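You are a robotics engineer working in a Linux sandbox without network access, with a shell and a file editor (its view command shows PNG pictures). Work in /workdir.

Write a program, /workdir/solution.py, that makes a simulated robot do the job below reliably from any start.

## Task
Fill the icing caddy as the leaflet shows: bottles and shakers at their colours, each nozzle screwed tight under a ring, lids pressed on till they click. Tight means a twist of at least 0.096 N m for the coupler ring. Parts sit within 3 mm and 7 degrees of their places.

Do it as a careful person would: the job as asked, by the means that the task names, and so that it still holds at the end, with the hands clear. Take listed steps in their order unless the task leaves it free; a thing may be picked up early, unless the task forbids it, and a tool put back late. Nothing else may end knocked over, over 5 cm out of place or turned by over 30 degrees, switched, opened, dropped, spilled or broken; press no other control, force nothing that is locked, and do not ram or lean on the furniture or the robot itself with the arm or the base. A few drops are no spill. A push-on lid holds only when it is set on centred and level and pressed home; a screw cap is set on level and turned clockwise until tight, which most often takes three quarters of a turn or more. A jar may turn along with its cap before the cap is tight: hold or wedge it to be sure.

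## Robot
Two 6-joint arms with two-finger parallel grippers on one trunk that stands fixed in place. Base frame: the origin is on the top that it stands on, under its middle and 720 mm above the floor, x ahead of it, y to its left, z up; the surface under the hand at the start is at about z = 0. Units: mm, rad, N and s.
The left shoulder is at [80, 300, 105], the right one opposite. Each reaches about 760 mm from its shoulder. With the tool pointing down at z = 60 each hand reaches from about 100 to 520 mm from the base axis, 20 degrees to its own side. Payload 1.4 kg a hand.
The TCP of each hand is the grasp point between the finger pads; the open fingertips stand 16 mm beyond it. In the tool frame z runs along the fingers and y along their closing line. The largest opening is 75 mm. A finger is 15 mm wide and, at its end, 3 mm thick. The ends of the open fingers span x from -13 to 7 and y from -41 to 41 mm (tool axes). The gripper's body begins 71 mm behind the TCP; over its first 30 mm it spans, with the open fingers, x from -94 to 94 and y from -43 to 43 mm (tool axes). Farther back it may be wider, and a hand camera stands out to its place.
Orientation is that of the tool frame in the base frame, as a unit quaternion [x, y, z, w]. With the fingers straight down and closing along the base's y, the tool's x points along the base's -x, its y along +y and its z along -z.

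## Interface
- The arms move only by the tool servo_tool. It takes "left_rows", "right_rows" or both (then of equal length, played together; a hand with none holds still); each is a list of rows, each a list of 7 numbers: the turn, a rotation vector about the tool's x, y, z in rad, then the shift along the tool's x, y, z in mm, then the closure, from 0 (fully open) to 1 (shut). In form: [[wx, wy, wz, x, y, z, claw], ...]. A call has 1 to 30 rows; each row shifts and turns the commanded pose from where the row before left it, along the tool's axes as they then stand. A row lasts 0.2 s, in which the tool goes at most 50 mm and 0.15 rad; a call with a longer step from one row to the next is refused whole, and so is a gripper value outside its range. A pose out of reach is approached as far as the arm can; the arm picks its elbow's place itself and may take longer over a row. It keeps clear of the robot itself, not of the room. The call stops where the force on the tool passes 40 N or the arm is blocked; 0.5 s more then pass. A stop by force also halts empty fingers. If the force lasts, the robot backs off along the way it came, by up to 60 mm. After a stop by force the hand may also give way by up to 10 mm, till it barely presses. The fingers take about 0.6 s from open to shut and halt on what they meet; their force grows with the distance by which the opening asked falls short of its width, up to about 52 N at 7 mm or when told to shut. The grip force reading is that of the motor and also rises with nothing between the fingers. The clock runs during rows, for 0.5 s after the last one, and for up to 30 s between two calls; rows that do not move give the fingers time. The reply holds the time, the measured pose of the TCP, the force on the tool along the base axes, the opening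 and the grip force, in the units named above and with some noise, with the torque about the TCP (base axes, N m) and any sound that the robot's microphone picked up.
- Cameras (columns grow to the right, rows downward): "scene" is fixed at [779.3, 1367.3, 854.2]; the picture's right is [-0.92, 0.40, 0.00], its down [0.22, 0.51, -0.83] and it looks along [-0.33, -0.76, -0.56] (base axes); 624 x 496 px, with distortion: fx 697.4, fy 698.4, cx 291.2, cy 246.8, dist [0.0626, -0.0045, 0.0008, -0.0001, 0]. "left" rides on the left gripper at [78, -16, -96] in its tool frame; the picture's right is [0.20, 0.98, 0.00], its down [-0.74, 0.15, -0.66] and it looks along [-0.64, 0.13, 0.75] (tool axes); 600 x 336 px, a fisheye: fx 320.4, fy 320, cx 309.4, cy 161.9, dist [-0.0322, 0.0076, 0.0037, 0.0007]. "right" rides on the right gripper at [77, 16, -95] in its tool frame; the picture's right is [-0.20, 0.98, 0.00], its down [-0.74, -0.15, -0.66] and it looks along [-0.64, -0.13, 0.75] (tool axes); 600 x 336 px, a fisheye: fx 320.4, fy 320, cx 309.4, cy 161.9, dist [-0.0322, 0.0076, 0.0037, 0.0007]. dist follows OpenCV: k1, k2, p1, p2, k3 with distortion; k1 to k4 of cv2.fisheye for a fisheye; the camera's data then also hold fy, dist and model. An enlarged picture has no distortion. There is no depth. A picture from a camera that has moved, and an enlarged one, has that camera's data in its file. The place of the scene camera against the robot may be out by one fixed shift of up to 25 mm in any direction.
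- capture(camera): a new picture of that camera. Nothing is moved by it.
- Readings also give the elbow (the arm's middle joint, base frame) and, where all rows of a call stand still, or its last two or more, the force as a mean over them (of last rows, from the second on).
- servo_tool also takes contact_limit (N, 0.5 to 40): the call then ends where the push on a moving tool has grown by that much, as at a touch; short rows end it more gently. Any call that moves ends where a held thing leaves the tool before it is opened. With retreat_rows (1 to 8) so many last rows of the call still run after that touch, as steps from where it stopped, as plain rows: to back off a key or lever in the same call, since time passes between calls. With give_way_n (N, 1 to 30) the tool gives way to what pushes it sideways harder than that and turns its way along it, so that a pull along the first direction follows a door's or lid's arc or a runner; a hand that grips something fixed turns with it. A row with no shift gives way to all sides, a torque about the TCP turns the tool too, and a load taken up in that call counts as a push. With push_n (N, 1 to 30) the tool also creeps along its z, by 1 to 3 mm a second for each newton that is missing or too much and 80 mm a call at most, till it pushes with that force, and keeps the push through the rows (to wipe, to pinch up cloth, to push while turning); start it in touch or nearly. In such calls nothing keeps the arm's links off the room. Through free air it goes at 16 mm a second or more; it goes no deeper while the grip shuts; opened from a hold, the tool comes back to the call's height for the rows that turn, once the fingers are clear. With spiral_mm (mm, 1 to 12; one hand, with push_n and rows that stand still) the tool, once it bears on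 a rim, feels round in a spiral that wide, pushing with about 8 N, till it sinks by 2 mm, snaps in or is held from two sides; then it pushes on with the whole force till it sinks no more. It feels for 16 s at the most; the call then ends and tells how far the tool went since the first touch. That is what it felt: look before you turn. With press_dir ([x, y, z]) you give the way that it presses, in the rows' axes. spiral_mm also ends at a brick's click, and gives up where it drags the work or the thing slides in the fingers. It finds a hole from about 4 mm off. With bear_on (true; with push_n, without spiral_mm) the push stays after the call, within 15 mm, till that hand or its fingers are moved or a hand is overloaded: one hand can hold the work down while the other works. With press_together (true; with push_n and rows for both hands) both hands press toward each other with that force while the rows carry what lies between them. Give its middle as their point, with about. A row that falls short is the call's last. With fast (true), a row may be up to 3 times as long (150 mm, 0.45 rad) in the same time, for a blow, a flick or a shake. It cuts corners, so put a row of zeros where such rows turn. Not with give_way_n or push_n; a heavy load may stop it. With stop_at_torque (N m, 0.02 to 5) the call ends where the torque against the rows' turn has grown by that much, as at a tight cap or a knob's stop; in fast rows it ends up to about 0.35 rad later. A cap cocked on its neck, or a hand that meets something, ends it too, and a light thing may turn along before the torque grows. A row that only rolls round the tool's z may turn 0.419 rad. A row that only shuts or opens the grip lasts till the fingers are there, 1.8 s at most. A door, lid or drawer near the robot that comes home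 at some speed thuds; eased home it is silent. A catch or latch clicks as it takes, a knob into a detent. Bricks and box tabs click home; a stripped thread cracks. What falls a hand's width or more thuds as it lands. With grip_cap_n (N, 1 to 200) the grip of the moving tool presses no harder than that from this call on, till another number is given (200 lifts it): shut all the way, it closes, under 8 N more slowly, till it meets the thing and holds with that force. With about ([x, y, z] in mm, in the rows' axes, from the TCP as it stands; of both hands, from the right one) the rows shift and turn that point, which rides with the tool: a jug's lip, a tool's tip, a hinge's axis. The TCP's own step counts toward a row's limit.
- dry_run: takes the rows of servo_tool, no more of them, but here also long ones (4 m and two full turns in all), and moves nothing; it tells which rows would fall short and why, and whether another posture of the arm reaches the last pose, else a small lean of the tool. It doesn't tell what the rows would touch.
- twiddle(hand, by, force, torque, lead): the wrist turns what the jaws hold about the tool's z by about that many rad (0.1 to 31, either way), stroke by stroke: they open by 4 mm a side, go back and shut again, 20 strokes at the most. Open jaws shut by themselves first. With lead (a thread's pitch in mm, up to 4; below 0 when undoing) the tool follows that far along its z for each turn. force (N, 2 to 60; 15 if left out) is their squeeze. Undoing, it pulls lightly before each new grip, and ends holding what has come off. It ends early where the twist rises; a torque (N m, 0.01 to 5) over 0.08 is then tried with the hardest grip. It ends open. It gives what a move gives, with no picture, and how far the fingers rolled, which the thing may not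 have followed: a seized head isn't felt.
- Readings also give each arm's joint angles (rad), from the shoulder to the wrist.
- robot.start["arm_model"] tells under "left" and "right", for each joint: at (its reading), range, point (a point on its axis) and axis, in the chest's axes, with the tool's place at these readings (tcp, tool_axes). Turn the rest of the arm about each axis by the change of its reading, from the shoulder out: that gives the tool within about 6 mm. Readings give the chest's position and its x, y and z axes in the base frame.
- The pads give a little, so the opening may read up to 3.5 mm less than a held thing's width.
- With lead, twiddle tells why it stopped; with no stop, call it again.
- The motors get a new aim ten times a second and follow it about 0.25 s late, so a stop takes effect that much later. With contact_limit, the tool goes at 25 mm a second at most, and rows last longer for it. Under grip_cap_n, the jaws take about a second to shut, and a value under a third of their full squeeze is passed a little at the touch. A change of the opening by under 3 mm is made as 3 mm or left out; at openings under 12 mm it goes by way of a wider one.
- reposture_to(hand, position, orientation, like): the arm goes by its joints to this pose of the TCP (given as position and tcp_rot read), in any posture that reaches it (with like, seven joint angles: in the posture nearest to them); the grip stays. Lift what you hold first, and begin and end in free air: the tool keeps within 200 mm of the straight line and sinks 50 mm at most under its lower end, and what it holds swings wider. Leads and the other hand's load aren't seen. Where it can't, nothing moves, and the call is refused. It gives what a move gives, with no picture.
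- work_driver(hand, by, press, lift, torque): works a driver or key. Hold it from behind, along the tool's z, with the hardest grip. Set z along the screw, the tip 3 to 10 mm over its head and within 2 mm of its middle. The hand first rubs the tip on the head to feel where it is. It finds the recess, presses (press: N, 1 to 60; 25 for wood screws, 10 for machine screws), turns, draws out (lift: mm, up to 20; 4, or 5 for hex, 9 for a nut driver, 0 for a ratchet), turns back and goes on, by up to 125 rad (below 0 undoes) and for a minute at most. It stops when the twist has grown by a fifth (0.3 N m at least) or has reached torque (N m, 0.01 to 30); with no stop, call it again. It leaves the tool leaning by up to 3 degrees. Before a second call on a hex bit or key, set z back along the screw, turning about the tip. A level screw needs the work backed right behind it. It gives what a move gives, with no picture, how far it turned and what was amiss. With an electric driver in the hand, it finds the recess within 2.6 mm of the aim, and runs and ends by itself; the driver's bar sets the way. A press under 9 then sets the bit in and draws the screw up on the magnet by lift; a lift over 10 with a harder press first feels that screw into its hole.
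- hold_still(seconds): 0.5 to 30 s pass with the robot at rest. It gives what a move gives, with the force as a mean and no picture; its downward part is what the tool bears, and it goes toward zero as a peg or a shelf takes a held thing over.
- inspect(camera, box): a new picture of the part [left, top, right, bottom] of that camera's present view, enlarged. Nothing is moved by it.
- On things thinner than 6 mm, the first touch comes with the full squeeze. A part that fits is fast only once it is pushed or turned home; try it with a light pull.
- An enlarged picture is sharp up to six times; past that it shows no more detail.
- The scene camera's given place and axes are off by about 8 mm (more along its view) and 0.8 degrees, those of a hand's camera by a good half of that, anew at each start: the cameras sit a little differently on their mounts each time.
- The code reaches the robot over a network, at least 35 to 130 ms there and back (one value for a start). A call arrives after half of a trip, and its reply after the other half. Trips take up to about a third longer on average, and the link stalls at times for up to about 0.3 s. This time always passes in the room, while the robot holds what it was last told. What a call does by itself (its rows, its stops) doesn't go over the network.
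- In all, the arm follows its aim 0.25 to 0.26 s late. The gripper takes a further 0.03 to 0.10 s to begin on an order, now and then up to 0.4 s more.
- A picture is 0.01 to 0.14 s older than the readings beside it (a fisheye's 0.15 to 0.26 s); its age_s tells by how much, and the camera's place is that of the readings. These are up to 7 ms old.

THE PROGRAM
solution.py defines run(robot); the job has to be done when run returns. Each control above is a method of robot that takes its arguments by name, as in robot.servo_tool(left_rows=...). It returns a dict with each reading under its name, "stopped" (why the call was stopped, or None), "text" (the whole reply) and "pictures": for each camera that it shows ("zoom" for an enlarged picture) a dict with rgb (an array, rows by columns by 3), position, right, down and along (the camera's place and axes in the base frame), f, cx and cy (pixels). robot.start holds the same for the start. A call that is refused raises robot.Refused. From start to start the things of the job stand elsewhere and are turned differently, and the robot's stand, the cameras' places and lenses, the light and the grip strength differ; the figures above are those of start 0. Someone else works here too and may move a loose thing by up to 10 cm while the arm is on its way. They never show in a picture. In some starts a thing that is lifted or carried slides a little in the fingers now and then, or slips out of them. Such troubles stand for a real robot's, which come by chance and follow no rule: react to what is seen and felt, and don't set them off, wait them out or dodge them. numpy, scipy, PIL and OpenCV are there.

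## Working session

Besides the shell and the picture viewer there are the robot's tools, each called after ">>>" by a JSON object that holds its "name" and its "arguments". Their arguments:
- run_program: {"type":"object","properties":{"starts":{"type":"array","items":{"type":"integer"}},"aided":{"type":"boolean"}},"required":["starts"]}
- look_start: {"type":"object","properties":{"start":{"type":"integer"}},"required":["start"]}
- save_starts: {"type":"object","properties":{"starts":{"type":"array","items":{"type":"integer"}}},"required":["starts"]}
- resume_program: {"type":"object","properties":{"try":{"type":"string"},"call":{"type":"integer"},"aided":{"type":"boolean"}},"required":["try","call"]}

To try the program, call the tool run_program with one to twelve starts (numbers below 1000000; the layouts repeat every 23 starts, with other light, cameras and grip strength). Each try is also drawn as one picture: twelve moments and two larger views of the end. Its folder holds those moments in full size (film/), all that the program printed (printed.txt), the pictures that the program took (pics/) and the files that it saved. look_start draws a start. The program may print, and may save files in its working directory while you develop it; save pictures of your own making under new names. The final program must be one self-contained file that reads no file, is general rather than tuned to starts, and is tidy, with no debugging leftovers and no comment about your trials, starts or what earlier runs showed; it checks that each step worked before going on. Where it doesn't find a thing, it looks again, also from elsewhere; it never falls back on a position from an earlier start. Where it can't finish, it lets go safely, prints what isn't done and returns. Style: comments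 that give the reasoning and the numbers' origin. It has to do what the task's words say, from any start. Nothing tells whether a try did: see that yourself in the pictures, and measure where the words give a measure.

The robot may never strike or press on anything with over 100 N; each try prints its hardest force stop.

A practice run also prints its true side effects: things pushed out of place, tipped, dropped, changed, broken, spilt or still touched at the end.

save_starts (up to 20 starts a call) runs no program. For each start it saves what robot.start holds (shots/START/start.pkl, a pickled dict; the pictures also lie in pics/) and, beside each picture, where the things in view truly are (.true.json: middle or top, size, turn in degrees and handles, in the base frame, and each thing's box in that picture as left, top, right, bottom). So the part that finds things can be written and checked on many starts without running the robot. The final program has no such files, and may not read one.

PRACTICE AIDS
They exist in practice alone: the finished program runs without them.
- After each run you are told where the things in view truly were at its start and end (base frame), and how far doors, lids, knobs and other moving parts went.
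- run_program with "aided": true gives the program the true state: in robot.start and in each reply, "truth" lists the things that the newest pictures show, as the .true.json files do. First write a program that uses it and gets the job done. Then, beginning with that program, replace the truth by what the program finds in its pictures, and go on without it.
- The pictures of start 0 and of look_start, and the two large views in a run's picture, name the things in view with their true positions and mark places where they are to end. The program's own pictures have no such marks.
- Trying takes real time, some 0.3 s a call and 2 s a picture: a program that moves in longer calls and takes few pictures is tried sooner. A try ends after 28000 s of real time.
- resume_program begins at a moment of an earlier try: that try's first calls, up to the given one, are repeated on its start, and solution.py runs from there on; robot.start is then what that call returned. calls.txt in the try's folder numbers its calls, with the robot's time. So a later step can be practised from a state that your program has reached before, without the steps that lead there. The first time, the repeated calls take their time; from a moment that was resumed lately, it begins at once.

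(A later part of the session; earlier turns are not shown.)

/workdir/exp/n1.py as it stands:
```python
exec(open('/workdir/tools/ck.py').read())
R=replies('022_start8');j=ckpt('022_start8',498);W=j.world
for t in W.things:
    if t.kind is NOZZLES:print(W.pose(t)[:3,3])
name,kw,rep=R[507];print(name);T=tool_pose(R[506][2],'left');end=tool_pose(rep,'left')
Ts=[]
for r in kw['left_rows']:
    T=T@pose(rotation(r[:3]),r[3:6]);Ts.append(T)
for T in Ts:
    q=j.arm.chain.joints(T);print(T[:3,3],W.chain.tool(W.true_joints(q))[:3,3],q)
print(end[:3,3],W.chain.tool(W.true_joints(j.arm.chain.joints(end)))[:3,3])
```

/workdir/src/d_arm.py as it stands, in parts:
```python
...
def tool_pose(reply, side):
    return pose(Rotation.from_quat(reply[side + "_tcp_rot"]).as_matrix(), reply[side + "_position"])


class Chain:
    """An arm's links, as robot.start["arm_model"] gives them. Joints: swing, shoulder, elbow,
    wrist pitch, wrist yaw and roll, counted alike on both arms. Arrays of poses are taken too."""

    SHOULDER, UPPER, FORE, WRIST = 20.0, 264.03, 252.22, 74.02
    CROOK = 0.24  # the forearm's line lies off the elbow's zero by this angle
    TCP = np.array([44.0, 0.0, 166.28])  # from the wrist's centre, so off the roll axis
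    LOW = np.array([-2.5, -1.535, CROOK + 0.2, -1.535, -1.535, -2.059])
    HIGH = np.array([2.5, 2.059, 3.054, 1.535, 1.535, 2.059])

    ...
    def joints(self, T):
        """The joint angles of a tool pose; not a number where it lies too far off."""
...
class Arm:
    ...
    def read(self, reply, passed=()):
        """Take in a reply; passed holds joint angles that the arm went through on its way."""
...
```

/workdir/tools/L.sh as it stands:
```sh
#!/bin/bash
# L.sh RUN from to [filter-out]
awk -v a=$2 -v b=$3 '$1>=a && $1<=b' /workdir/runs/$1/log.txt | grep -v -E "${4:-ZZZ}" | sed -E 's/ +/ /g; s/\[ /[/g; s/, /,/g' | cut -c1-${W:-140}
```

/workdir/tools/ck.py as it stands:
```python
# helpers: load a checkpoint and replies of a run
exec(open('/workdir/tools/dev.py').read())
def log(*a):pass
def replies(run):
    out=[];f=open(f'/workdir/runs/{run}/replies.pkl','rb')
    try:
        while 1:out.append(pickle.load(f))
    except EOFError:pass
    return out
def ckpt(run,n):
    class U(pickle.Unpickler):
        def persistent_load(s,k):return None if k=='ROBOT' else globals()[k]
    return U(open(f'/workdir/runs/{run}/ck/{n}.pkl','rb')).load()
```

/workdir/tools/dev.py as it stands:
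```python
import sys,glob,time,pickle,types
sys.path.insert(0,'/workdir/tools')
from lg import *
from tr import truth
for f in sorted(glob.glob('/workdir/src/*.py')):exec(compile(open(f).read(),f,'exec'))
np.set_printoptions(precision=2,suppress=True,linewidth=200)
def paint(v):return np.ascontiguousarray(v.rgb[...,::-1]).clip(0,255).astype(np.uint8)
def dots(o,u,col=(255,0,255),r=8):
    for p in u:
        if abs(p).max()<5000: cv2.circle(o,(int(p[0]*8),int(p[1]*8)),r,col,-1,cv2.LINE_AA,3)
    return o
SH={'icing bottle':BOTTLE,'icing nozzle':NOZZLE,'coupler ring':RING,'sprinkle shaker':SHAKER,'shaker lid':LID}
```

```bash
cd /workdir && sed -i 's/R\[506\]\[2\]/R[505][2]/' exp/n1.py; export OPENBLAS_NUM_THREADS=1; timeout 100 python3 exp/n1.py
```

```text
[459.54 262.18  89.76]
[415.44 216.03  90.42]
[325.18 125.46  89.33]
[370.26 171.01  89.88]
servo_tool
[177.35 156.66  43.65] [178.22 165.11  46.1 ] [-0.98 -0.14  2.28  1.    0.03  0.54]
[188.46 148.87  57.81] [188.94 157.39  60.25] [-0.95 -0.1   2.19  1.05  0.03  0.5 ]
[199.94 141.86  65.69] [200.07 150.4   68.13] [-0.91 -0.06  2.12  1.08  0.03  0.46]
[211.88 135.5   73.67] [211.67 144.05  76.1 ] [-0.88 -0.01  2.04  1.11  0.03  0.41]
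[224.17 129.91  82.49] [223.62 138.46  84.89] [-0.85  0.03  1.96  1.15  0.03  0.37]
[236.62 125.27  92.22] [235.72 133.8   94.6 ] [-0.82  0.08  1.88  1.19  0.03  0.33]
[248.79 121.93 102.77] [247.56 130.43 105.13] [-0.79  0.12  1.79  1.24  0.03  0.28]
[257.65 122.61 113.45] [256.09 131.06 115.78] [-0.75  0.14  1.72  1.28  0.03  0.24]
[262.59 127.24 120.01] [260.73 135.63 122.33] [-0.72  0.14  1.69  1.31  0.03  0.2 ]
[268.83 130.82 126.28] [266.68 139.15 128.57] [-0.69  0.16  1.65  1.34  0.03  0.16]
[279.17 131.43 133.8 ] [276.74 139.67 136.08] [-0.66  0.19  1.58  1.37  0.03  0.11]
[295.44 128.35 142.6 ] [292.73 136.5  144.84] [-0.63  0.25  1.47  1.42  0.02  0.07]
[314.61 122.12 143.59] [311.72 130.19 145.77] [-0.6   0.33  1.37  1.45  0.02  0.04]
[326.49 118.73 143.15] [323.51 126.75 145.28] [-0.59  0.38  1.3   1.47  0.02  0.02]
[330.47 117.7  142.85] [327.45 125.71 144.97] [-0.58  0.4   1.28  1.47  0.02  0.01]
[330.4 115.  154.8] [327.29 123.08 156.69]
```

```bash
cd /workdir && for r in 7 8 3 0; do echo == $r; grep -E "reply t.*rolled|heard" runs/022_start$r/log.txt | sed -E 's/F \[[^]]*\] M \[[^]]*\]//; s/the twist at the wrist rose to the torque asked for/TQ/g; s/the arm has no room for the strokes/NOROOM/g' | cut -c1-150 | head -40; done
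```

```text
== 7
313 reply t 426.9  open 51.0 gf 0.0  fingers rolled: 17.279 | strokes: 7
323 reply t 477.3  open 75.0 gf 0.1 TQ fingers rolled: 2.112 | strokes: 3 | stopped: TQ
328 reply t 496.3  open 50.8 gf 0.1 TQ fingers rolled: 0.087 | strokes: 2 | stopped: TQ
355 reply t 597.2  open 49.5 gf 0.0  fingers rolled: 17.453 | strokes: 7
360 reply t 637.2  open 75.0 gf 0.1 TQ fingers rolled: 1.623 | strokes: 3 | stopped: TQ
365 reply t 656.2  open 51.2 gf 0.0 TQ fingers rolled: 0.105 | strokes: 2 | stopped: TQ
390 reply t 754.6  open 50.2 gf 0.2  fingers rolled: 12.776 | strokes: 7
395 reply t 798.6  open 50.5 gf 0.1 TQ fingers rolled: 5.725 | strokes: 5 | stopped: TQ
400 reply t 816.3  open 49.8 gf 0.1 TQ fingers rolled: 0.105 | strokes: 2 | stopped: TQ
425 reply t 921.5  open 75.0 gf 0.1  fingers rolled: 4.904 | strokes: 6
430 reply t 928.8  open 33.0 gf 13.9 NOROOM fingers rolled: 0.0 | strokes: 0 | stopped: NOROOM
435 reply t 995.4  open 50.5 gf 0.1  fingers rolled: 6.283 | strokes: 6
440 reply t 1042.8  open 49.2 gf 0.1 TQ fingers rolled: 7.487 | strokes: 5 | stopped: TQ
445 reply t 1060.2  open 49.8 gf 0.1 TQ fingers rolled: 0.035 | strokes: 2 | stopped: TQ
537 reply t 1182.0  open 33.2 gf 50.8  heard: snap
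== 8
375 reply t 493.7  open 35.6 gf 0.2 the grip shut on nothing fingers rolled: 6.824 | strokes: 8 | stopped: the grip shut on nothing
385 reply t 562.2  open 74.8 gf 0.0  fingers rolled: 3.054 | strokes: 4
390 reply t 645.1  open 74.8 gf 0.1 TQ fingers rolled: 8.639 | strokes: 8 | stopped: TQ
400 reply t 670.8  open 50.8 gf 0.1 TQ fingers rolled: 1.012 | strokes: 2 | stopped: TQ
410 reply t 693.8  open 50.0 gf 0.0 TQ fingers rolled: 0.035 | strokes: 2 | stopped: TQ
441 reply t 794.0  open 50.4 gf 0.0  fingers rolled: 11.17 | strokes: 8
446 reply t 880.7  open 74.8 gf 0.1 TQ fingers rolled: 7.575 | strokes: 5 | stopped: TQ
455 reply t 904.1  open 50.0 gf 0.0 TQ fingers rolled: 0.105 | strokes: 2 | stopped: TQ
484 reply t 1014.6  open 74.8 gf 0.1 TQ fingers rolled: 6.528 | strokes: 4 | stopped: TQ
489 reply t 1077.6  open 50.2 gf 0.1 TQ fingers rolled: 12.636 | strokes: 6 | stopped: TQ
494 reply t 1094.2  open 49.8 gf 0.0 TQ fingers rolled: 0.105 | strokes: 2 | stopped: TQ
510   move [ -1. -19.   8. -20.  -3.   0.] t 1112.5  open 32.0 gf 23.8  heard: thud
523 reply t 1207.0  open 75.0 gf 0.1  fingers rolled: 14.312 | strokes: 6
532 reply t 1289.0  open 75.0 gf 0.0 TQ fingers rolled: 4.957 | strokes: 4 | stopped: TQ
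539 reply t 1308.9  open 49.8 gf 0.2 TQ fingers rolled: 0.017 | strokes: 2 | stopped: TQ
644 reply t 1444.2  open 32.8 gf 49.3  heard: snap
679 reply t 1493.3  open 33.2 gf 48.4  heard: snap
== 3
330 reply t 455.7  open 74.6 gf 0.0 TQ fingers rolled: 2.234 | strokes: 8 | stopped: TQ
335 reply t 524.6  open 51.2 gf 0.1  fingers rolled: 3.665 | strokes: 7
340 reply t 605.4  open 74.6 gf 0.0 TQ fingers rolled: 2.513 | strokes: 7 | stopped: TQ
349 reply t 669.9  open 0.0 gf 42.4 the grip shut on nothing fingers rolled: 3.491 | strokes: 5 | stopped: the grip shut on nothing
354 reply t 674.7  open 0.0 gf 42.4 the jaws are shut, and hold nothing fingers rolled: 0.0 | strokes: 0 | stopped: the jaws are shut, and hold nothin
359 reply t 679.3  open 0.0 gf 42.2 the jaws are shut, and hold nothing fingers rolled: 0.0 | strokes: 0 | stopped: the jaws are shut, and hold nothin
1072 reply t 1541.9  open 33.3 gf 52.7  heard: snap
1117 reply t 1601.0  open 33.3 gf 53.7  heard: snap
1203 reply t 1722.1  open 33.0 gf 53.5  heard: snap
== 0
1422 reply t 1572.4  open 40.9 gf 0.1 the grip shut on nothing stops so far: 1 | fingers rolled: 2.374 | strokes: 3 | stopped: the grip shut on nothin
1431 reply t 1643.4  open 14.5 gf 13.2 the grip shut on nothing stops so far: 1 | fingers rolled: 2.635 | strokes: 6 | stopped: the grip shut on nothi
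1441 reply t 1692.7  open 12.3 gf 30.6 the grip shut on nothing stops so far: 1 | fingers rolled: 0.017 | strokes: 2 | stopped: the grip shut on nothi
1451 reply t 1704.2  open 17.8 gf 16.5 NOROOM stops so far: 1 | fingers rolled: 0.0 | strokes: 0 | stopped: NOROOM
1461 reply t 1716.0  open 18.1 gf 9.1 the wrist has no room to roll stops so far: 1 | fingers rolled: 0.0 | strokes: 0 | stopped: the wrist has no roo
1471 reply t 1734.3  open 24.0 gf 15.4 the jaws are shut, and hold nothing stops so far: 1 | fingers rolled: 0.0 | strokes: 0 | stopped: the jaws are 
```

```bash
cd /workdir && grep -n "PLAN\|TROUBLE\|placed\|^[0-9]* ring\|found" runs/022_start3/log.txt | awk -F: '{print $2}' | sed -E 's/ +/ /g; s/\[ /[/g; s/, /,/g' | awk '$1>60' | grep -v "is not to be seen" | cut -c1-170 | awk '$1<400 || $1>880' | head -70
```

```text
69 PLAN pink bottle 1.4 at [493.7 398.8 6. ] lean 0 w 40 q [0.23,0.8,0.96,1.27,0.0,-0.0] tilt 7 halt None
89 placed [True,True] rot [-0.4 -0.2 0.4] xyz [0.4 -0.2 -0.6]
89 PLAN green bottle 9.7 at [665.5 408.8 6. ] lean 0 w 24.6 q [0.18,0.94,0.76,0.72,0.02,0.03] tilt 42 halt (array([497.8,399.8,6. ]),0)
105 PLAN green bottle 1.3 at [498. 400.1 6. ] lean 0 w 40 q [0.26,0.8,0.96,1.3,-0.09,-0.72] tilt 8 halt None
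129 placed [True,True] rot [-0.4 -0.2 -0.1] xyz [0.6 0.4 -0.8]
129 PLAN blue bottle 9.8 at [653.6 342.9 6. ] lean 0 w 24.6 q [0.08,0.81,0.99,0.63,0.05,0.06] tilt 42 halt (array([497.9,400. ,6. ]),0)
150 PLAN blue bottle 1.6 at [498.1 400.7 6. ] lean 0 w 40 q [0.26,0.8,0.96,1.3,-0.09,-0.74] tilt 8 halt None
172 placed [True,True] rot [0.1 -0.2 0.1] xyz [1. 0.6 0.2]
172 PLAN orange bottle 11.5 at [727.2 436.9 6. ] lean 0 w 24.6 q [0.18,1.06,0.69,0.44,-0.1,-0.06] tilt 56 halt (array([497.8,400. ,6. ]),0)
193 PLAN orange bottle 1.5 at [501.6 400.1 6. ] lean 0 w 40 q [0.23,0.85,0.88,1.3,-0.03,-0.24] tilt 7 halt None
215 placed [True,True] rot [-0.4 -0.1 -0.1] xyz [0.1 -0.4 -0.5]
215 PLAN nozzle of the pink bottle 3.4 at [429.7 324.4 6. ] lean 0 w 19.4 q [0.08,0.49,1.61,0.93,-0.03,-0.19] tilt 7 halt None
235 placed [True,True] rot [0.2 -0.3 -0. ] xyz [-0.3 -0.2 0.7]
235 PLAN nozzle of the blue bottle 3.5 at [251.5 256.3 4. ] lean 0 w 19.4 q [-0.28,-0.16,2.37,0.83,0.06,0.5] tilt 7 halt None
257 placed [True,True] rot [0.2 -0.4 0. ] xyz [-0.3 0.2 0.8]
257 PLAN nozzle of the green bottle 3.8 at [335.5 246.6 6. ] lean 0 w 19.4 q [-0.19,0.06,2.16,0.73,0.14,0.58] tilt 15 halt None
259 TROUBLE a nozzle is no longer where it was
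263 found nozzle [280.6 214.2 22. ] 0 0.73 [72. 62. 31.]
264 PLAN nozzle of the green bottle 3.0 at [280.6 214.2 6. ] lean 0 w 19.4 q [-0.4,-0.0,2.23,0.81,0.05,0.38] tilt 8 halt None
284 placed [True,True] rot [0.1 -0.2 0. ] xyz [-0.6 0.2 0.4]
284 PLAN nozzle of the orange bottle 4.0 at [217.4 231.9 4.1] lean 21 w 19.4 q [-0.58,-0.52,2.62,0.77,-0.01,0.7] tilt 16 halt None
305 placed [True,True] rot [0.2 0.2 0. ] xyz [0.3 -0.3 0.7]
305 PLAN ring of the pink bottle 2.1 at [105. 54.1 6. ] lean 0 w 34.1 q [-1.37,0.05,2.17,0.81,-0.02,-0.21] tilt 8 halt None
331 ring [-0. -0.3 74.6]
336 ring [0.1 -0.6 73.7]
341 ring [0.4 -0.1 73.4]
350 ring [1.7 0.1 71.9]
355 ring [1.7 0.1 71.9]
360 ring [1.7 0.1 71.9]
363 placed [None,False] rot [-0.4 0.2 0. ] xyz [1.7 0.1 3.4]
363 TROUBLE the ring of the pink bottle did not stay in its place
901 placed [True,True] rot [-0.5 -0.4 -0. ] xyz [0.3 -0.3 -0.4]
901 PLAN purple shaker 12.5 at [635.7 558.3 6. ] lean 0 w 32 q [0.41,1.03,0.73,0.66,-0.08,-0.08] tilt 42 halt (array([528.1,304.2,6. ]),0)
917 PLAN purple shaker 4.1 at [532.2 303.5 6. ] lean 0 w 32 q [0.01,0.97,0.71,1.35,-0.01,-0.05] tilt 7 halt None
930 TROUBLE the purple shaker cannot be put in as it is held
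939 PLAN purple shaker 4.0 at [530.3 304.6 6. ] lean 0 w 32 q [0.01,0.95,0.74,1.34,-0.0,-0.01] tilt 7 halt None
962 placed [True,True] rot [-0.4 -0.2 -0. ] xyz [0.1 -0.5 -0.4]
962 PLAN brown shaker 12.6 at [406.8 448.8 16.1] lean 90 w 32 q [0.91,0.53,1.87,0.86,0.7,-1.4] tilt 42 halt (array([524.5,304.1,8.1]),7)
981 PLAN brown shaker 4.0 at [527.2 304. 6. ] lean 0 w 32 q [0.0,0.93,0.78,1.32,0.01,0.09] tilt 7 halt None
1021 TROUBLE the brown shaker does not go in
1030 PLAN brown shaker 4.0 at [528.3 304.3 6. ] lean 0 w 32 q [0.01,0.94,0.76,1.33,-0.0,-0.0] tilt 7 halt None
1048 placed [True,True] rot [-0.2 -0.2 0. ] xyz [0.2 -0.4 -0.4]
1048 PLAN lid of the red shaker 1.8 at [193.3 -53.8 6.1] lean 0 w 34 q [-1.18,0.63,1.4,1.12,0.01,-0.21] tilt 1 halt None
1076 placed [None,True] rot [-0.2 0.3 0. ] xyz [0.5 0. 1.6]
1076 PLAN lid of the purple shaker 1.8 at [252.9 5.1 6. ] lean 0 w 34 q [-1.05,0.51,1.59,1.05,0.01,0.52] tilt 1 halt None
1097 PLAN lid of the purple shaker 2.1 at [527. 304.3 6.1] lean 0 w 34 q [0.01,0.92,0.89,1.22,-0.01,-0.08] tilt 7 halt None
1121 placed [True,True] rot [0.5 -0.6 -0.1] xyz [0.9 0.5 2.8]
1121 PLAN lid of the brown shaker 2.1 at [265. -91. 6.1] lean 0 w 34 q [-1.19,0.71,1.26,1.17,0.01,1.54] tilt 1 halt None
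1143 PLAN lid of the brown shaker 1.7 at [242.8 -44.9 6.1] lean 0 w 34 q [-1.16,0.63,1.4,1.12,0.01,0.79] tilt 1 halt None
1164 PLAN lid of the brown shaker 1.8 at [243.8 -46.1 6. ] lean 0 w 34 q [-1.16,0.63,1.39,1.12,0.01,0.79] tilt 1 halt None
1185 PLAN lid of the brown shaker 1.7 at [244. -46.3 6.1] lean 0 w 34 q [-1.16,0.63,1.39,1.12,0.01,0.79] tilt 1 halt None
1207 placed [None,True] rot [0.2 -0.3 -0.1] xyz [-0.5 -0.1 1.8]
```

```bash
cd /workdir && grep -n "PLAN\|TROUBLE\|placed\|^[0-9]* ring\|found\|down" runs/022_start0/log.txt | awk -F: '{print $2}' | sed -E 's/ +/ /g; s/\[ /[/g; s/, /,/g' | cut -c1-170 | head -60
```

```text
9 found bottle [630.3 515.9 49. ] 0 0.73 [51. 82. 27.]
10 found bottle [583.6 423.7 49. ] 0 0.76 [82. 42. 38.]
13 found shaker [552.7 480.9 32. ] 0 0.65 [89. 40. 22.]
17 found shaker [407. 405.2 29.9] 0 0.76 [86. 48. 19.]
21 found bottle [717.1 394.2 49. ] 0 0.77 [87. 49. 12.]
33 found lid [298.4 -99.7 12.3] 0 0.81 [39. 76. 52.]
34 found lid [257.4 0.7 12.5] 0 0.80 [40. 76. 51.]
35 found lid [199. -38. 12.5] 0 0.85 [43. 75. 50.]
36 found ring [207.6 50.3 13.4] 0 0.80 [68. 60. 42.]
38 found ring [157.7 0.2 13.4] 0 0.77 [68. 60. 42.]
39 found ring [94.2 39.6 10.3] 0 0.70 [67. 60. 43.]
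41 found ring [137.5 106.5 13.5] 0 0.73 [69. 60. 41.]
43 found nozzle [157.7 232.2 16. ] 0 0.63 [77. 57. 28.]
44 found nozzle [268.1 231.1 22. ] 0 0.61 [76. 60. 24.]
50 found nozzle [265.5 376.2 16. ] 0 0.67 [77. 57. 30.]
51 found nozzle [191.1 249. 8. ] 105 0.47 [63. 58. 51.]
58 found shaker [422.8 670.9 26. ] 0 0.60 [72. 53. 45.]
62 found bottle [656.4 336.7 49. ] 0 0.80 [53. 60. 60.]
62 PLAN pink bottle 4.1 at [587.3 424.9 6. ] lean 0 w 40 q [0.09,1.05,0.61,1.4,-0.22,2.0] tilt 15 halt None
92 placed [True,True] rot [-0.6 -0.2 0. ] xyz [0. 0.3 -1.3]
92 PLAN green bottle 9.6 at [635.2 516.4 6. ] lean 0 w 40 q [0.33,0.97,0.82,0.65,-0.17,-0.19] tilt 43 halt (array([489.8,339.4,6. ]),0)
108 down [493.1 340.1 6. ] 0
112 PLAN green bottle 1.2 at [491.3 340. 6. ] lean 0 w 40 q [0.09,0.75,1.07,1.22,0.01,0.0] tilt 7 halt None
132 placed [True,True] rot [-0.5 -0.3 -0.1] xyz [-0.4 -0.4 -0.5]
132 PLAN blue bottle 9.8 at [655.5 336.6 5.9] lean 0 w 24.6 q [0.07,0.83,0.97,0.63,0.05,0.05] tilt 42 halt (array([489.8,339.7,6. ]),0)
149 down [490.6 340. 6.4] 0
153 PLAN blue bottle 1.5 at [489.3 340.1 6. ] lean 0 w 40 q [0.02,0.83,0.95,1.38,0.0,0.74] tilt 1 halt None
175 placed [True,True] rot [-0.2 -0.3 -0.3] xyz [-0.1 0.3 -1.7]
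175 PLAN orange bottle 11.2 at [718.3 394.4 5.9] lean 0 w 24.6 q [0.12,0.96,0.9,0.34,-0.09,-0.07] tilt 56 halt (array([489.9,339.6,6. ]),0)
184 TROUBLE a bottle slipped out of the fingers
189 found bottle [606.6 372.3 49. ] 0 0.84 [87. 46. 16.]
191 PLAN orange bottle 8.7 at [606.6 372.4 6. ] lean 0 w 24.6 q [0.13,0.92,0.72,1.04,-0.02,-0.04] tilt 29 halt (array([490. ,339.4,6. ]),0)
203 down [490.5 339.6 6.6] 0
207 PLAN orange bottle 1.3 at [489.1 339.6 6. ] lean 0 w 40 q [0.12,0.73,1.11,1.22,-0.05,-0.49] tilt 7 halt None
229 placed [True,True] rot [-0.4 -0.2 0.2] xyz [-0.1 -0.5 -0.3]
229 PLAN nozzle of the pink bottle 3.5 at [267. 230.3 6.1] lean 0 w 19.4 q [-0.32,-0.18,2.39,0.71,-0.0,-0.06] tilt 14 halt None
254 placed [True,True] rot [-0.2 -0.2 -0. ] xyz [-0.3 0.3 0.6]
254 PLAN nozzle of the blue bottle 3.0 at [264.5 375.5 0. ] lean 0 w 19.4 q [0.34,-0.04,2.31,0.78,0.01,0.08] tilt 7 halt None
256 TROUBLE a nozzle is no longer where it was
260 found nozzle [286.1 451.9 16. ] 0 0.67 [76. 57. 30.]
266 PLAN nozzle of the blue bottle 3.0 at [286.1 451.9 0. ] lean 0 w 19.4 q [0.58,0.16,2.1,0.79,-0.0,0.06] tilt 8 halt None
288 placed [True,True] rot [-0. 0. 0.] xyz [0.6 -0. 0.4]
288 PLAN nozzle of the green bottle 3.3 at [156.9 232.2 0.1] lean 0 w 19.4 q [-0.47,-0.52,2.62,0.97,-0.07,-0.73] tilt 7 halt None
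310 placed [True,True] rot [0.2 -0.2 -0. ] xyz [-0.3 0.2 0.4]
310 PLAN nozzle of the orange bottle 16.9 at [199.4 235.7 12.2] lean 104 w 19.4 q [0.19,-0.87,2.82,0.89,0.67,1.07] tilt 42 halt (array([489.5,346.3,11. ]),25)
328 TROUBLE the fingers missed a nozzle
333 found nozzle [194. 246.6 8. ] 105 0.40 [70. 58. 42.]
334 PLAN nozzle of the orange bottle 17.5 at [202.7 233.9 12.1] lean 105 w 19.4 q [0.16,-0.89,2.83,0.85,0.65,1.0] tilt 43 halt (array([489.4,346.3,11. ]),25)
351 TROUBLE the fingers missed a nozzle
355 found nozzle [191.4 248.2 8.1] 104 0.42 [70. 59. 40.]
357 PLAN nozzle of the orange bottle 16.8 at [199.9 235.2 12.1] lean 104 w 19.4 q [0.18,-0.88,2.82,0.88,0.66,1.05] tilt 42 halt (array([489.1,346.4,11. ]),25)
374 TROUBLE the fingers missed a nozzle
394 found nozzle [192.4 248.8 8. ] 104 0.63 [69. 60. 41.]
397 PLAN nozzle of the orange bottle 16.8 at [200.9 235.8 12.1] lean 104 w 19.4 q [0.19,-0.86,2.82,0.88,0.67,1.07] tilt 42 halt (array([489. ,346.5,11. ]),25)
416 TROUBLE the fingers missed a nozzle
423 found nozzle [192. 247.4 8.1] 104 0.48 [71. 59. 40.]
424 PLAN nozzle of the orange bottle 16.7 at [200.4 234.5 12.1] lean 104 w 19.4 q [0.17,-0.87,2.82,0.87,0.66,1.05] tilt 42 halt (array([488.9,346.6,11. ]),25)
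444 TROUBLE the fingers missed a nozzle
532 found nozzle [190.6 249.3 8.3] 103 0.47 [68. 58. 45.]
534 PLAN nozzle of the orange bottle 15.3 at [199.1 236.3 12.1] lean 103 w 19.4 q [0.17,-0.87,2.82,0.89,0.65,1.05] tilt 41 halt (array([488.9,346.5,11. ]),25)
```

```bash
cd /workdir && W=170 tools/L.sh 022_start0 310 334 "guess"; ls runs/022_start0/fits | awk -F_ '$1>=310 && $1<=352' | tr '\n' ' '; grep -n "" runs/022_start0/calls.txt | sed -n 311,328p | tr '\n' ';'
```

```text
310 fit bottle 0.80 0.47 rot [0.4 0.1 0. ] xyz [0.1 -1.8 -0.6]
310 fit nozzle 0.77 1.00 rot [-0.3 0.1 0.1] xyz [0.3 0.3 -1.2]
310 placed [True,True] rot [0.2 -0.2 -0. ] xyz [-0.3 0.2 0.4]
310 CHECKPOINT 310
310 PLAN nozzle of the orange bottle 16.9 at [199.4 235.7 12.2] lean 104 w 19.4 q [0.19,-0.87,2.82,0.89,0.67,1.07] tilt 42 halt (array([489.5,346.3,11. ]),25)
310 route 17 2.25
311 move [1. 7. -17. 12. -12. 4.] t 365.2 F [-0.5,-1.2,1.2] M [-0.03,0.03,0.01] open 31.6 gf 0.1 
312 fit nozzle 0.61 1.00 rot [-0.5 0.7 -0. ] xyz [1.6 0.4 -0.4]
313 move [-12. 3. -58. 61. -18. 2.] t 366.4 F [0.4,-0.2,1.5] M [0.03,0.03,0.03] open 31.6 gf 0.1 
315 move [-9. -6. -137. 150. -16. 7.] t 367.9 F [0.4,0.3,-0.5] M [0.01,0.0,0.0] open 31.6 gf 0.1 
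316 fit nozzle 0.61 1.00 rot [-0.2 0.3 -0.1] xyz [-0.3 0. -0.3]
316 pickmiss rot [0.8 0. -0.3] xyz [0.2 1.7 33.5]
318 move [-11. -4. -138. 148. -17. 4.] t 369.7 F [0.7,0.1,0.3] M [-0.01,0.01,-0.03] open 31.6 gf 0.1 
319 fit nozzle 0.59 1.00 rot [-0.2 0.2 -0.1] xyz [-0.1 0.1 -0.1]
319 pickmiss rot [0.8 0.1 -0.3] xyz [0.2 1.7 33.5]
321 move [-12. -2. -138. 147. -17. 5.] t 371.4 F [-1.0,-0.1,1.0] M [0.01,0.01,-0.01] open 31.6 gf 0.1 
322 fit nozzle 0.59 1.00 rot [-0.1 0.1 -0.1] xyz [-0. 0.1 -0.1]
322 pickmiss rot [0.8 0.1 -0.3] xyz [0.3 1.6 33.4]
324 move [-12. -2. -138. 147. -18. 6.] t 373.1 F [0.4,-0.1,-0.5] M [0.0,0.04,-0.03] open 31.6 gf 0.0 
325 grip t 374.9 F [0.9,0.3,-0.1] M [-0.01,-0.01,-0.02] open 0.0 gf 0.1 
328 TROUBLE the fingers missed a nozzle
329 move [-7. -20. 183. -161. -4. -6.] t 378.2 F [-0.5,-0.5,-1.3] M [0.0,-0.05,0.01] open 31.0 gf 0.0 
329 CHECKPOINT 329
329 route 16 34.45
331 move [15. 37. 23. -28. 27. -23.] t 382.3 F [-0.5,0.8,-1.0] M [-0.02,0.0,0.03] open 0.0 gf 10.8 
332 fit Caddy 0.75 0.49 rot [0.1 -0.8 0.2] xyz [-5.6 -1.4 0.1]
332 fit Board 0.76 0.29 rot [-0.1 -0.3 0.2] xyz [-0.6 0. -1.3]
332 fit shaker 0.00 0.00 rot [0. 0. 0.] xyz [0. 0. 0.]
332 fit shaker 0.63 0.64 rot [2.6 1.9 -3. ] xyz [2. -0.5 -0.2]
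332 fit lid 0.00 0.00 rot [0. 0. 0.] xyz [0. 0. 0.]
332 fit lid 0.62 0.51 rot [-0.1 -0.1 0.2] xyz [-1.4 0.2 0.2]
332 fit lid 0.47 0.93 rot [-0.1 -0.2 0.3] xyz [-2. -0.1 -0.1]
332 fit ring 0.56 1.00 rot [-0. -0. 0.1] xyz [-0.2 0.2 0.7]
332 fit ring 0.58 1.00 rot [-0.1 -0.2 0.3] xyz [-0.4 0.2 0.4]
332 fit ring 0.70 0.77 rot [0.1 -0.2 1. ] xyz [1.9 1.3 -1.5]
332 fit ring 0.64 1.00 rot [0.1 0.1 -0.1] xyz [-0.5 0.2 0.8]
332 fit shaker 0.00 0.00 rot [0. 0. 0.] xyz [0. 0. 0.]
333 found nozzle [194. 246.6 8. ] 105 0.40 [70. 58. 42.]
334 PLAN nozzle of the orange bottle 17.5 at [202.7 233.9 12.1] lean 105 w 19.4 q [0.16,-0.89,2.83,0.85,0.65,1.0] tilt 43 halt (array([489.4,346.3,11. ]),25)
334 route 16 -1.0
333_found_96.jpg 311:311 365.2 s servo_tool;312:312 365.3 s inspect;313:313 366.4 s servo_tool;314:314 367.2 s reposture_to;315:315 367.9 s servo_tool;316:316 368.0 s inspect;317:317 368.9 s reposture_to;318:318 369.7 s servo_tool;319:319 369.8 s inspect;320:320 370.6 s reposture_to;321:321 371.4 s servo_tool;322:322 371.5 s inspect;323:323 372.3 s reposture_to;324:324 373.1 s servo_tool;325:325 374.9 s servo_tool;326:326 375.7 s reposture_to;327:327 376.5 s servo_tool;328:328 377.4 s servo_tool;
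```

```bash
cd /workdir && cat > exp/n2.py <<'E'
exec(open('/workdir/tools/ck.py').read())
R=replies('022_start0')
for i in (313,315):print(R[i][2]['text'][:900]);print()
print({k:v for k,v in R[0]['arm_model']['left'].items()})
# max q3 over all runs
import glob
for run in ('022_start0','022_start3','022_start7','022_start8'):
    R=replies(run);s='right' if run.endswith('7') else 'left';c=Chain(s)
    q=np.array([c.joints(tool_pose(r[2],s)) for r in R[1:] if s+'_position' in r[2]])
    print(run,q.min(0),q.max(0));print(q[np.argsort(-q[:,2])[:30:6]])
E
export OPENBLAS_NUM_THREADS=1; timeout 100 python3 exp/n2.py | cut -c1-900
```

```text
time: 366.4
left_position: [190.1, 257.9, 49.1]
left_tcp_rot: [0.44, 0.832, -0.155, 0.301]
left_wrist_force: [0.4, -0.2, 1.5]
left_moment: [0.03, 0.03, 0.03]
left_opening: 31.6
left_grip_force: 0.1
left_joint angles: [-0.188, -0.895, 0.0, 2.686, 1.025, 0.949, -1.056]
left_elbow: [-123.0, 264.9, 269.9]
left hand out of reach, approached as far as the arm can: row 2 (row 2: the arm would meet the robot's body; short by 6.0 mm and 0.017 rad)
right_position: [387.7, -219.4, 121.2]
right_tcp_rot: [-0.004, 1.0, 0.005, -0.011]
right_wrist_force: [-0.5, 0.3, 0.0]
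right_moment: [0.03, -0.01, -0.03]
right_opening: 75.0
right_grip_force: 0.0
right_joint angles: [0.208, 0.445, 0.0, 1.299, 1.419, 1.557, 0.201]
right_elbow: [191.0, -272.2, 343.0]
left joints allow a turn about the tool's z of: [0.175, 0.0]
chest position: [0.1, -0.2, 105.1]
chest axes: [[1.0, 0.0, 0.0], [0.0, 1.0, 0.0], [0.0, 0.0, 1.0

time: 367.9
left_position: [190.1, 257.9, 48.9]
left_tcp_rot: [0.44, 0.832, -0.156, 0.301]
left_wrist_force: [0.4, 0.3, -0.5]
left_moment: [0.01, 0.0, 0.0]
left_opening: 31.6
left_grip_force: 0.1
left_joint angles: [-0.188, -0.894, 0.0, 2.686, 1.025, 0.949, -1.054]
left_elbow: [-122.0, 265.1, 270.9]
left hand out of reach, approached as far as the arm can: row 1 (row 1: the arm would meet the robot's body; short by 10.0 mm and 0.035 rad)
right_position: [387.7, -219.4, 121.2]
right_tcp_rot: [-0.004, 1.0, 0.005, -0.011]
right_wrist_force: [-0.5, -0.6, 0.1]
right_moment: [-0.02, 0.02, -0.01]
right_opening: 75.0
right_grip_force: 0.1
right_joint angles: [0.208, 0.445, 0.0, 1.299, 1.419, 1.557, 0.201]
right_elbow: [191.0, -272.2, 343.0]
left joints allow a turn about the tool's z of: [0.175, 0.0]
chest position: [0.1, -0.2, 105.1]
chest axes: [[1.0, 0.0, 0.0], [0.0, 1.0, 0.0], [0.0, 0.0, 1.0

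{'at': [0.01047, 0.4386, 0.0, 1.3371, 1.37427, 1.55858, 0.01623], 'range': [[-2.58309, 3.01942], [-1.53589, 2.05949], [0.0, 0.0], [0.03491, 3.05433], [-1.53589, 1.53589], [0.03491, 3.10669], [-2.05949, 2.05949]], 'point': [[60.0, 300.0, -40.9], [80.0, 299.8, 0.0], [80.0, 299.8, 0.0], [192.1, 298.6, 239.1], [444.2, 295.9, 248.0], [483.0, 295.5, 173.6], [443.2, 295.5, 138.7]], 'axis': [[0.0, 0.0, -1.0], [0.0106, 0.9999, 0.0], [0.0, 0.0, 0.0], [0.0106, 0.9999, 0.0], [0.0106, 0.9999, 0.0], [0.9999, -0.0106, -0.0083], [0.0084, 0.0121, 0.9999]], 'slides': [False, False, False, False, False, False, False], 'tcp': [398.1, 293.7, 8.1], 'tool_axes': [[-1.0, -0.0057, 0.0085], [-0.0058, 0.9999, -0.0121], [-0.0084, -0.0121, -0.9999]]}
022_start0 [-1.71 -0.93  0.45  0.09 -0.75 -2.01] [2.36 1.07 2.8  1.54 0.81 2.  ]
[[ 0.19 -0.88  2.8   0.77  0.67  1.03]
 [ 0.19 -0.87  2.79  0.77  0.67  1.03]
 [ 0.19 -0.88  2.72  0.88  0.64  1.05]
 [ 0.19 -0.89  2.72  0.88  0.64  1.05]
 [ 0.19 -0.87  2.72  0.88  0.64  1.05]]
022_start3 [-1.36 -0.57  0.45 -0.11 -0.47 -1.97] [1.4  1.07 2.62 1.53 0.76 1.9 ]
[[-0.56 -0.52  2.62  0.74  0.05  0.74]
 [-0.26 -0.16  2.37  0.81  0.11  0.54]
 [-0.38 -0.01  2.23  0.79  0.1   0.42]
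 [ 0.23  0.1   2.16 -0.11  0.04  0.04]
 [-1.36  0.03  2.11  0.86  0.03 -0.18]]
022_start7 [-2.22 -0.51  0.43 -0.13 -0.54 -1.15] [1.07 1.06 2.49 1.53 0.31 1.98]
[[-0.54 -0.07  2.49  1.14 -0.11  0.23]
 [-0.52 -0.15  2.42  1.24 -0.13  0.28]
 [-0.39 -0.11  2.4   1.26 -0.06  0.14]
 [-0.39 -0.1   2.4   1.26 -0.06  0.14]
 [ 0.12 -0.24  2.37  1.06 -0.02  0.39]]
022_start8 [-1.47 -0.63  0.45 -0.18 -0.51 -1.97] [1.24 1.08 2.49 1.52 0.62 1.99]
[[ 1.01 -0.26  2.49  0.89  0.02 -0.58]
 [ 0.45 -0.2   2.45  0.88  0.02 -0.35]
 [-1.   -0.15  2.38  0.89  0.03  0.57]
 [ 1.01 -0.36  2.35  1.11  0.02 -0.55]
 [-1.   -0.17  2.33  0.96  0.04  0.58]]
```

```bash
cd /workdir && grep -n "PLAN\|TROUBLE\|placed\|^[0-9]* ring\|found\|down" runs/022_start0/log.txt | awk -F: '{print $2}' | sed -E 's/ +/ /g; s/\[ /[/g; s/, /,/g' | awk '$1>540' | cut -c1-150 | head -64; grep -n "Caddy" runs/022_start0/log.txt | awk '{ if ($4<0.5) print}' | head -5
```

```text
554 TROUBLE the fingers missed a nozzle
631 found nozzle [328. 699. 8.4] 103 0.49 [71. 58. 41.]
631 PLAN nozzle of the orange bottle 12.6 at [339.1 710. 12.1] lean 103 w 19.4 q [1.01,0.46,1.83,0.17,0.14,0.19] tilt 41 halt (array([489. ,346.4,11. 
633 TROUBLE a nozzle is no longer where it was
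661 found nozzle [193.6 250.8 8. ] 105 0.62 [64. 58. 50.]
662 PLAN nozzle of the orange bottle 16.8 at [202. 237.8 12.1] lean 105 w 19.4 q [0.21,-0.84,2.82,0.88,0.68,1.1] tilt 43 halt (array([489.1,346.4,11. 
679 TROUBLE the fingers missed a nozzle
758 found nozzle [192.5 251.2 8.1] 104 0.41 [64. 58. 51.]
763 PLAN nozzle of the orange bottle 16.5 at [201.1 238.3 12.1] lean 104 w 19.4 q [0.21,-0.86,2.82,0.89,0.67,1.08] tilt 42 halt (array([489. ,346.4,11
780 TROUBLE the fingers missed a nozzle
785 found nozzle [193.6 247.5 8. ] 104 0.44 [70. 58. 42.]
786 PLAN nozzle of the orange bottle 16.6 at [202.1 234.6 12.1] lean 104 w 19.4 q [0.17,-0.87,2.82,0.86,0.66,1.03] tilt 42 halt (array([489. ,346.3,11
803 TROUBLE the fingers missed a nozzle
808 found nozzle [193.1 246.5 7.9] 105 0.45 [71. 58. 40.]
810 PLAN nozzle of the orange bottle 17.1 at [201.4 233.5 12.1] lean 105 w 19.4 q [0.17,-0.86,2.82,0.87,0.67,1.06] tilt 43 halt (array([488.9,346.4,11
827 TROUBLE the fingers missed a nozzle
891 found shaker [65.7 -215. 15.2] 91 0.42 [70. 60. 39.]
935 found nozzle [336.4 706.1 8.6] 102 0.40 [70. 58. 41.]
936 PLAN nozzle of the orange bottle 12.5 at [347.4 717.1 12.1] lean 102 w 19.4 q [1.0,0.5,1.76,0.22,0.12,0.18] tilt 40 halt (array([488.9,346.2,11. ]
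938 TROUBLE a nozzle is no longer where it was
977 found nozzle [191.1 250.9 8.1] 104 0.41 [65. 58. 49.]
981 PLAN nozzle of the orange bottle 16.8 at [199.5 238. 12.1] lean 104 w 19.4 q [0.21,-0.86,2.82,0.9,0.67,1.09] tilt 42 halt (array([489. ,346.2,11. 
998 TROUBLE the fingers missed a nozzle
1074 found nozzle [191. 250.4 8.2] 104 0.45 [69. 59. 42.]
1075 PLAN nozzle of the orange bottle 15.9 at [199.4 237.4 12.1] lean 104 w 19.4 q [0.19,-0.86,2.82,0.89,0.66,1.08] tilt 42 halt (array([489. ,346.1,1
1092 TROUBLE the fingers missed a nozzle
1168 found nozzle [191.2 250.8 8.2] 104 0.48 [68. 59. 43.]
1169 PLAN nozzle of the orange bottle 15.5 at [199.7 237.8 12.1] lean 104 w 19.4 q [0.19,-0.86,2.81,0.89,0.66,1.08] tilt 42 halt (array([489.1,346.2,1
1186 TROUBLE the fingers missed a nozzle
1190 found nozzle [192.1 247.1 8. ] 104 0.42 [71. 58. 41.]
1191 PLAN nozzle of the orange bottle 16.5 at [200.4 234.1 12.1] lean 104 w 19.4 q [0.18,-0.86,2.82,0.88,0.67,1.07] tilt 42 halt (array([489.1,346.2,1
1209 TROUBLE the fingers missed a nozzle
1214 found nozzle [193.4 244.6 7.9] 105 0.42 [69. 59. 42.]
1215 PLAN nozzle of the orange bottle 17.2 at [201.7 231.7 12.1] lean 105 w 19.4 q [0.15,-0.88,2.83,0.86,0.66,1.03] tilt 43 halt (array([489.1,346.2,1
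1235 TROUBLE the fingers missed a nozzle
1240 found nozzle [193.5 245. 8. ] 105 0.46 [70. 59. 41.]
1242 PLAN nozzle of the orange bottle 16.6 at [201.9 231.9 12.1] lean 105 w 19.4 q [0.15,-0.87,2.82,0.86,0.66,1.03] tilt 43 halt (array([489.1,346.2,1
1261 TROUBLE the fingers missed a nozzle
1364 found nozzle [190.1 248.7 8. ] 104 0.55 [71. 59. 39.]
1368 PLAN nozzle of the orange bottle 17.2 at [198.5 235.7 12.1] lean 104 w 19.4 q [0.19,-0.88,2.82,0.89,0.67,1.07] tilt 42 halt (array([489.1,346.2,1
1369 TROUBLE the arm met something on its way
1369 PLAN nozzle of the orange bottle 17.2 at [198.5 235.7 12.1] lean 104 w 19.4 q [0.19,-0.88,2.82,0.89,0.67,1.07] tilt 42 halt (array([489.1,346.2,1
1373 TROUBLE a pose is out of reach
1373 PLAN ring of the pink bottle 2.2 at [135.9 107.3 5.8] lean 0 w 34.1 q [-1.19,-0.25,2.43,0.72,0.01,-0.05] tilt 14 halt None
1377 TROUBLE a ring is no longer where it was
1385 found ring [137.8 108.4 13.4] 0 0.72 [69. 60. 41.]
1389 PLAN ring of the pink bottle 2.2 at [137.8 108.4 5.9] lean 0 w 34.1 q [-1.18,-0.25,2.43,0.72,-0.02,-0.17] tilt 15 halt None
1423 ring [-0.3 0.4 74.3]
1432 ring [-0. 0.2 73.2]
1442 ring [-0.3 0.2 73.9]
1452 ring [-0.4 -0.2 73.9]
1462 ring [-0.7 -0.4 74.1]
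1472 ring [-0.2 -2. 73.8]
1475 placed [True,True] rot [2.5 1. 0. ] xyz [-0.2 -2. 5.8]
1475 TROUBLE the ring of the pink bottle does not sit right
1477 PLAN ring of the blue bottle 1.9 at [155.2 0.6 5.7] lean 0 w 34.1 q [-1.23,0.28,1.9,0.85,-0.02,-0.33] tilt 7 halt None
1480 TROUBLE a ring is no longer where it was
1484 TROUBLE the arm met something on its way
1490 found bottle [290.8 32.2 49.1] 0 0.66 [85. 47. 22.]
1493 found ring [157.2 1.6 13.4] 0 0.74 [68. 60. 43.]
1497 PLAN ring of the blue bottle 1.9 at [157.2 1.6 5.9] lean 0 w 34.1 q [-1.24,0.28,1.9,0.85,-0.0,-0.19] tilt 8 halt None
1514 TROUBLE the place of the ring of the blue bottle is not to be seen
1519 down [490.8 339. 5. ] 0
1523 PLAN ring of the blue bottle 1.9 at [490.6 339.7 6. ] lean 0 w 34.1 q [0.09,0.75,1.21,1.08,0.0,0.01] tilt 8 halt None
10:8   fit Caddy 0.00 0.00 rot [0. 0. 0.] xyz [0. 0. 0.]
337:56   fit Caddy 0.00 0.00 rot [0. 0. 0.] xyz [0. 0. 0.]
576:175   fit Caddy 0.48 0.16 rot [0.2 0.1 0. ] xyz [ 1.3 -0.  -1.9]
1021:386   fit Caddy 0.00 0.00 rot [0. 0. 0.] xyz [0. 0. 0.]
1063:393   fit Caddy 0.00 0.00 rot [0. 0. 0.] xyz [0. 0. 0.]
```

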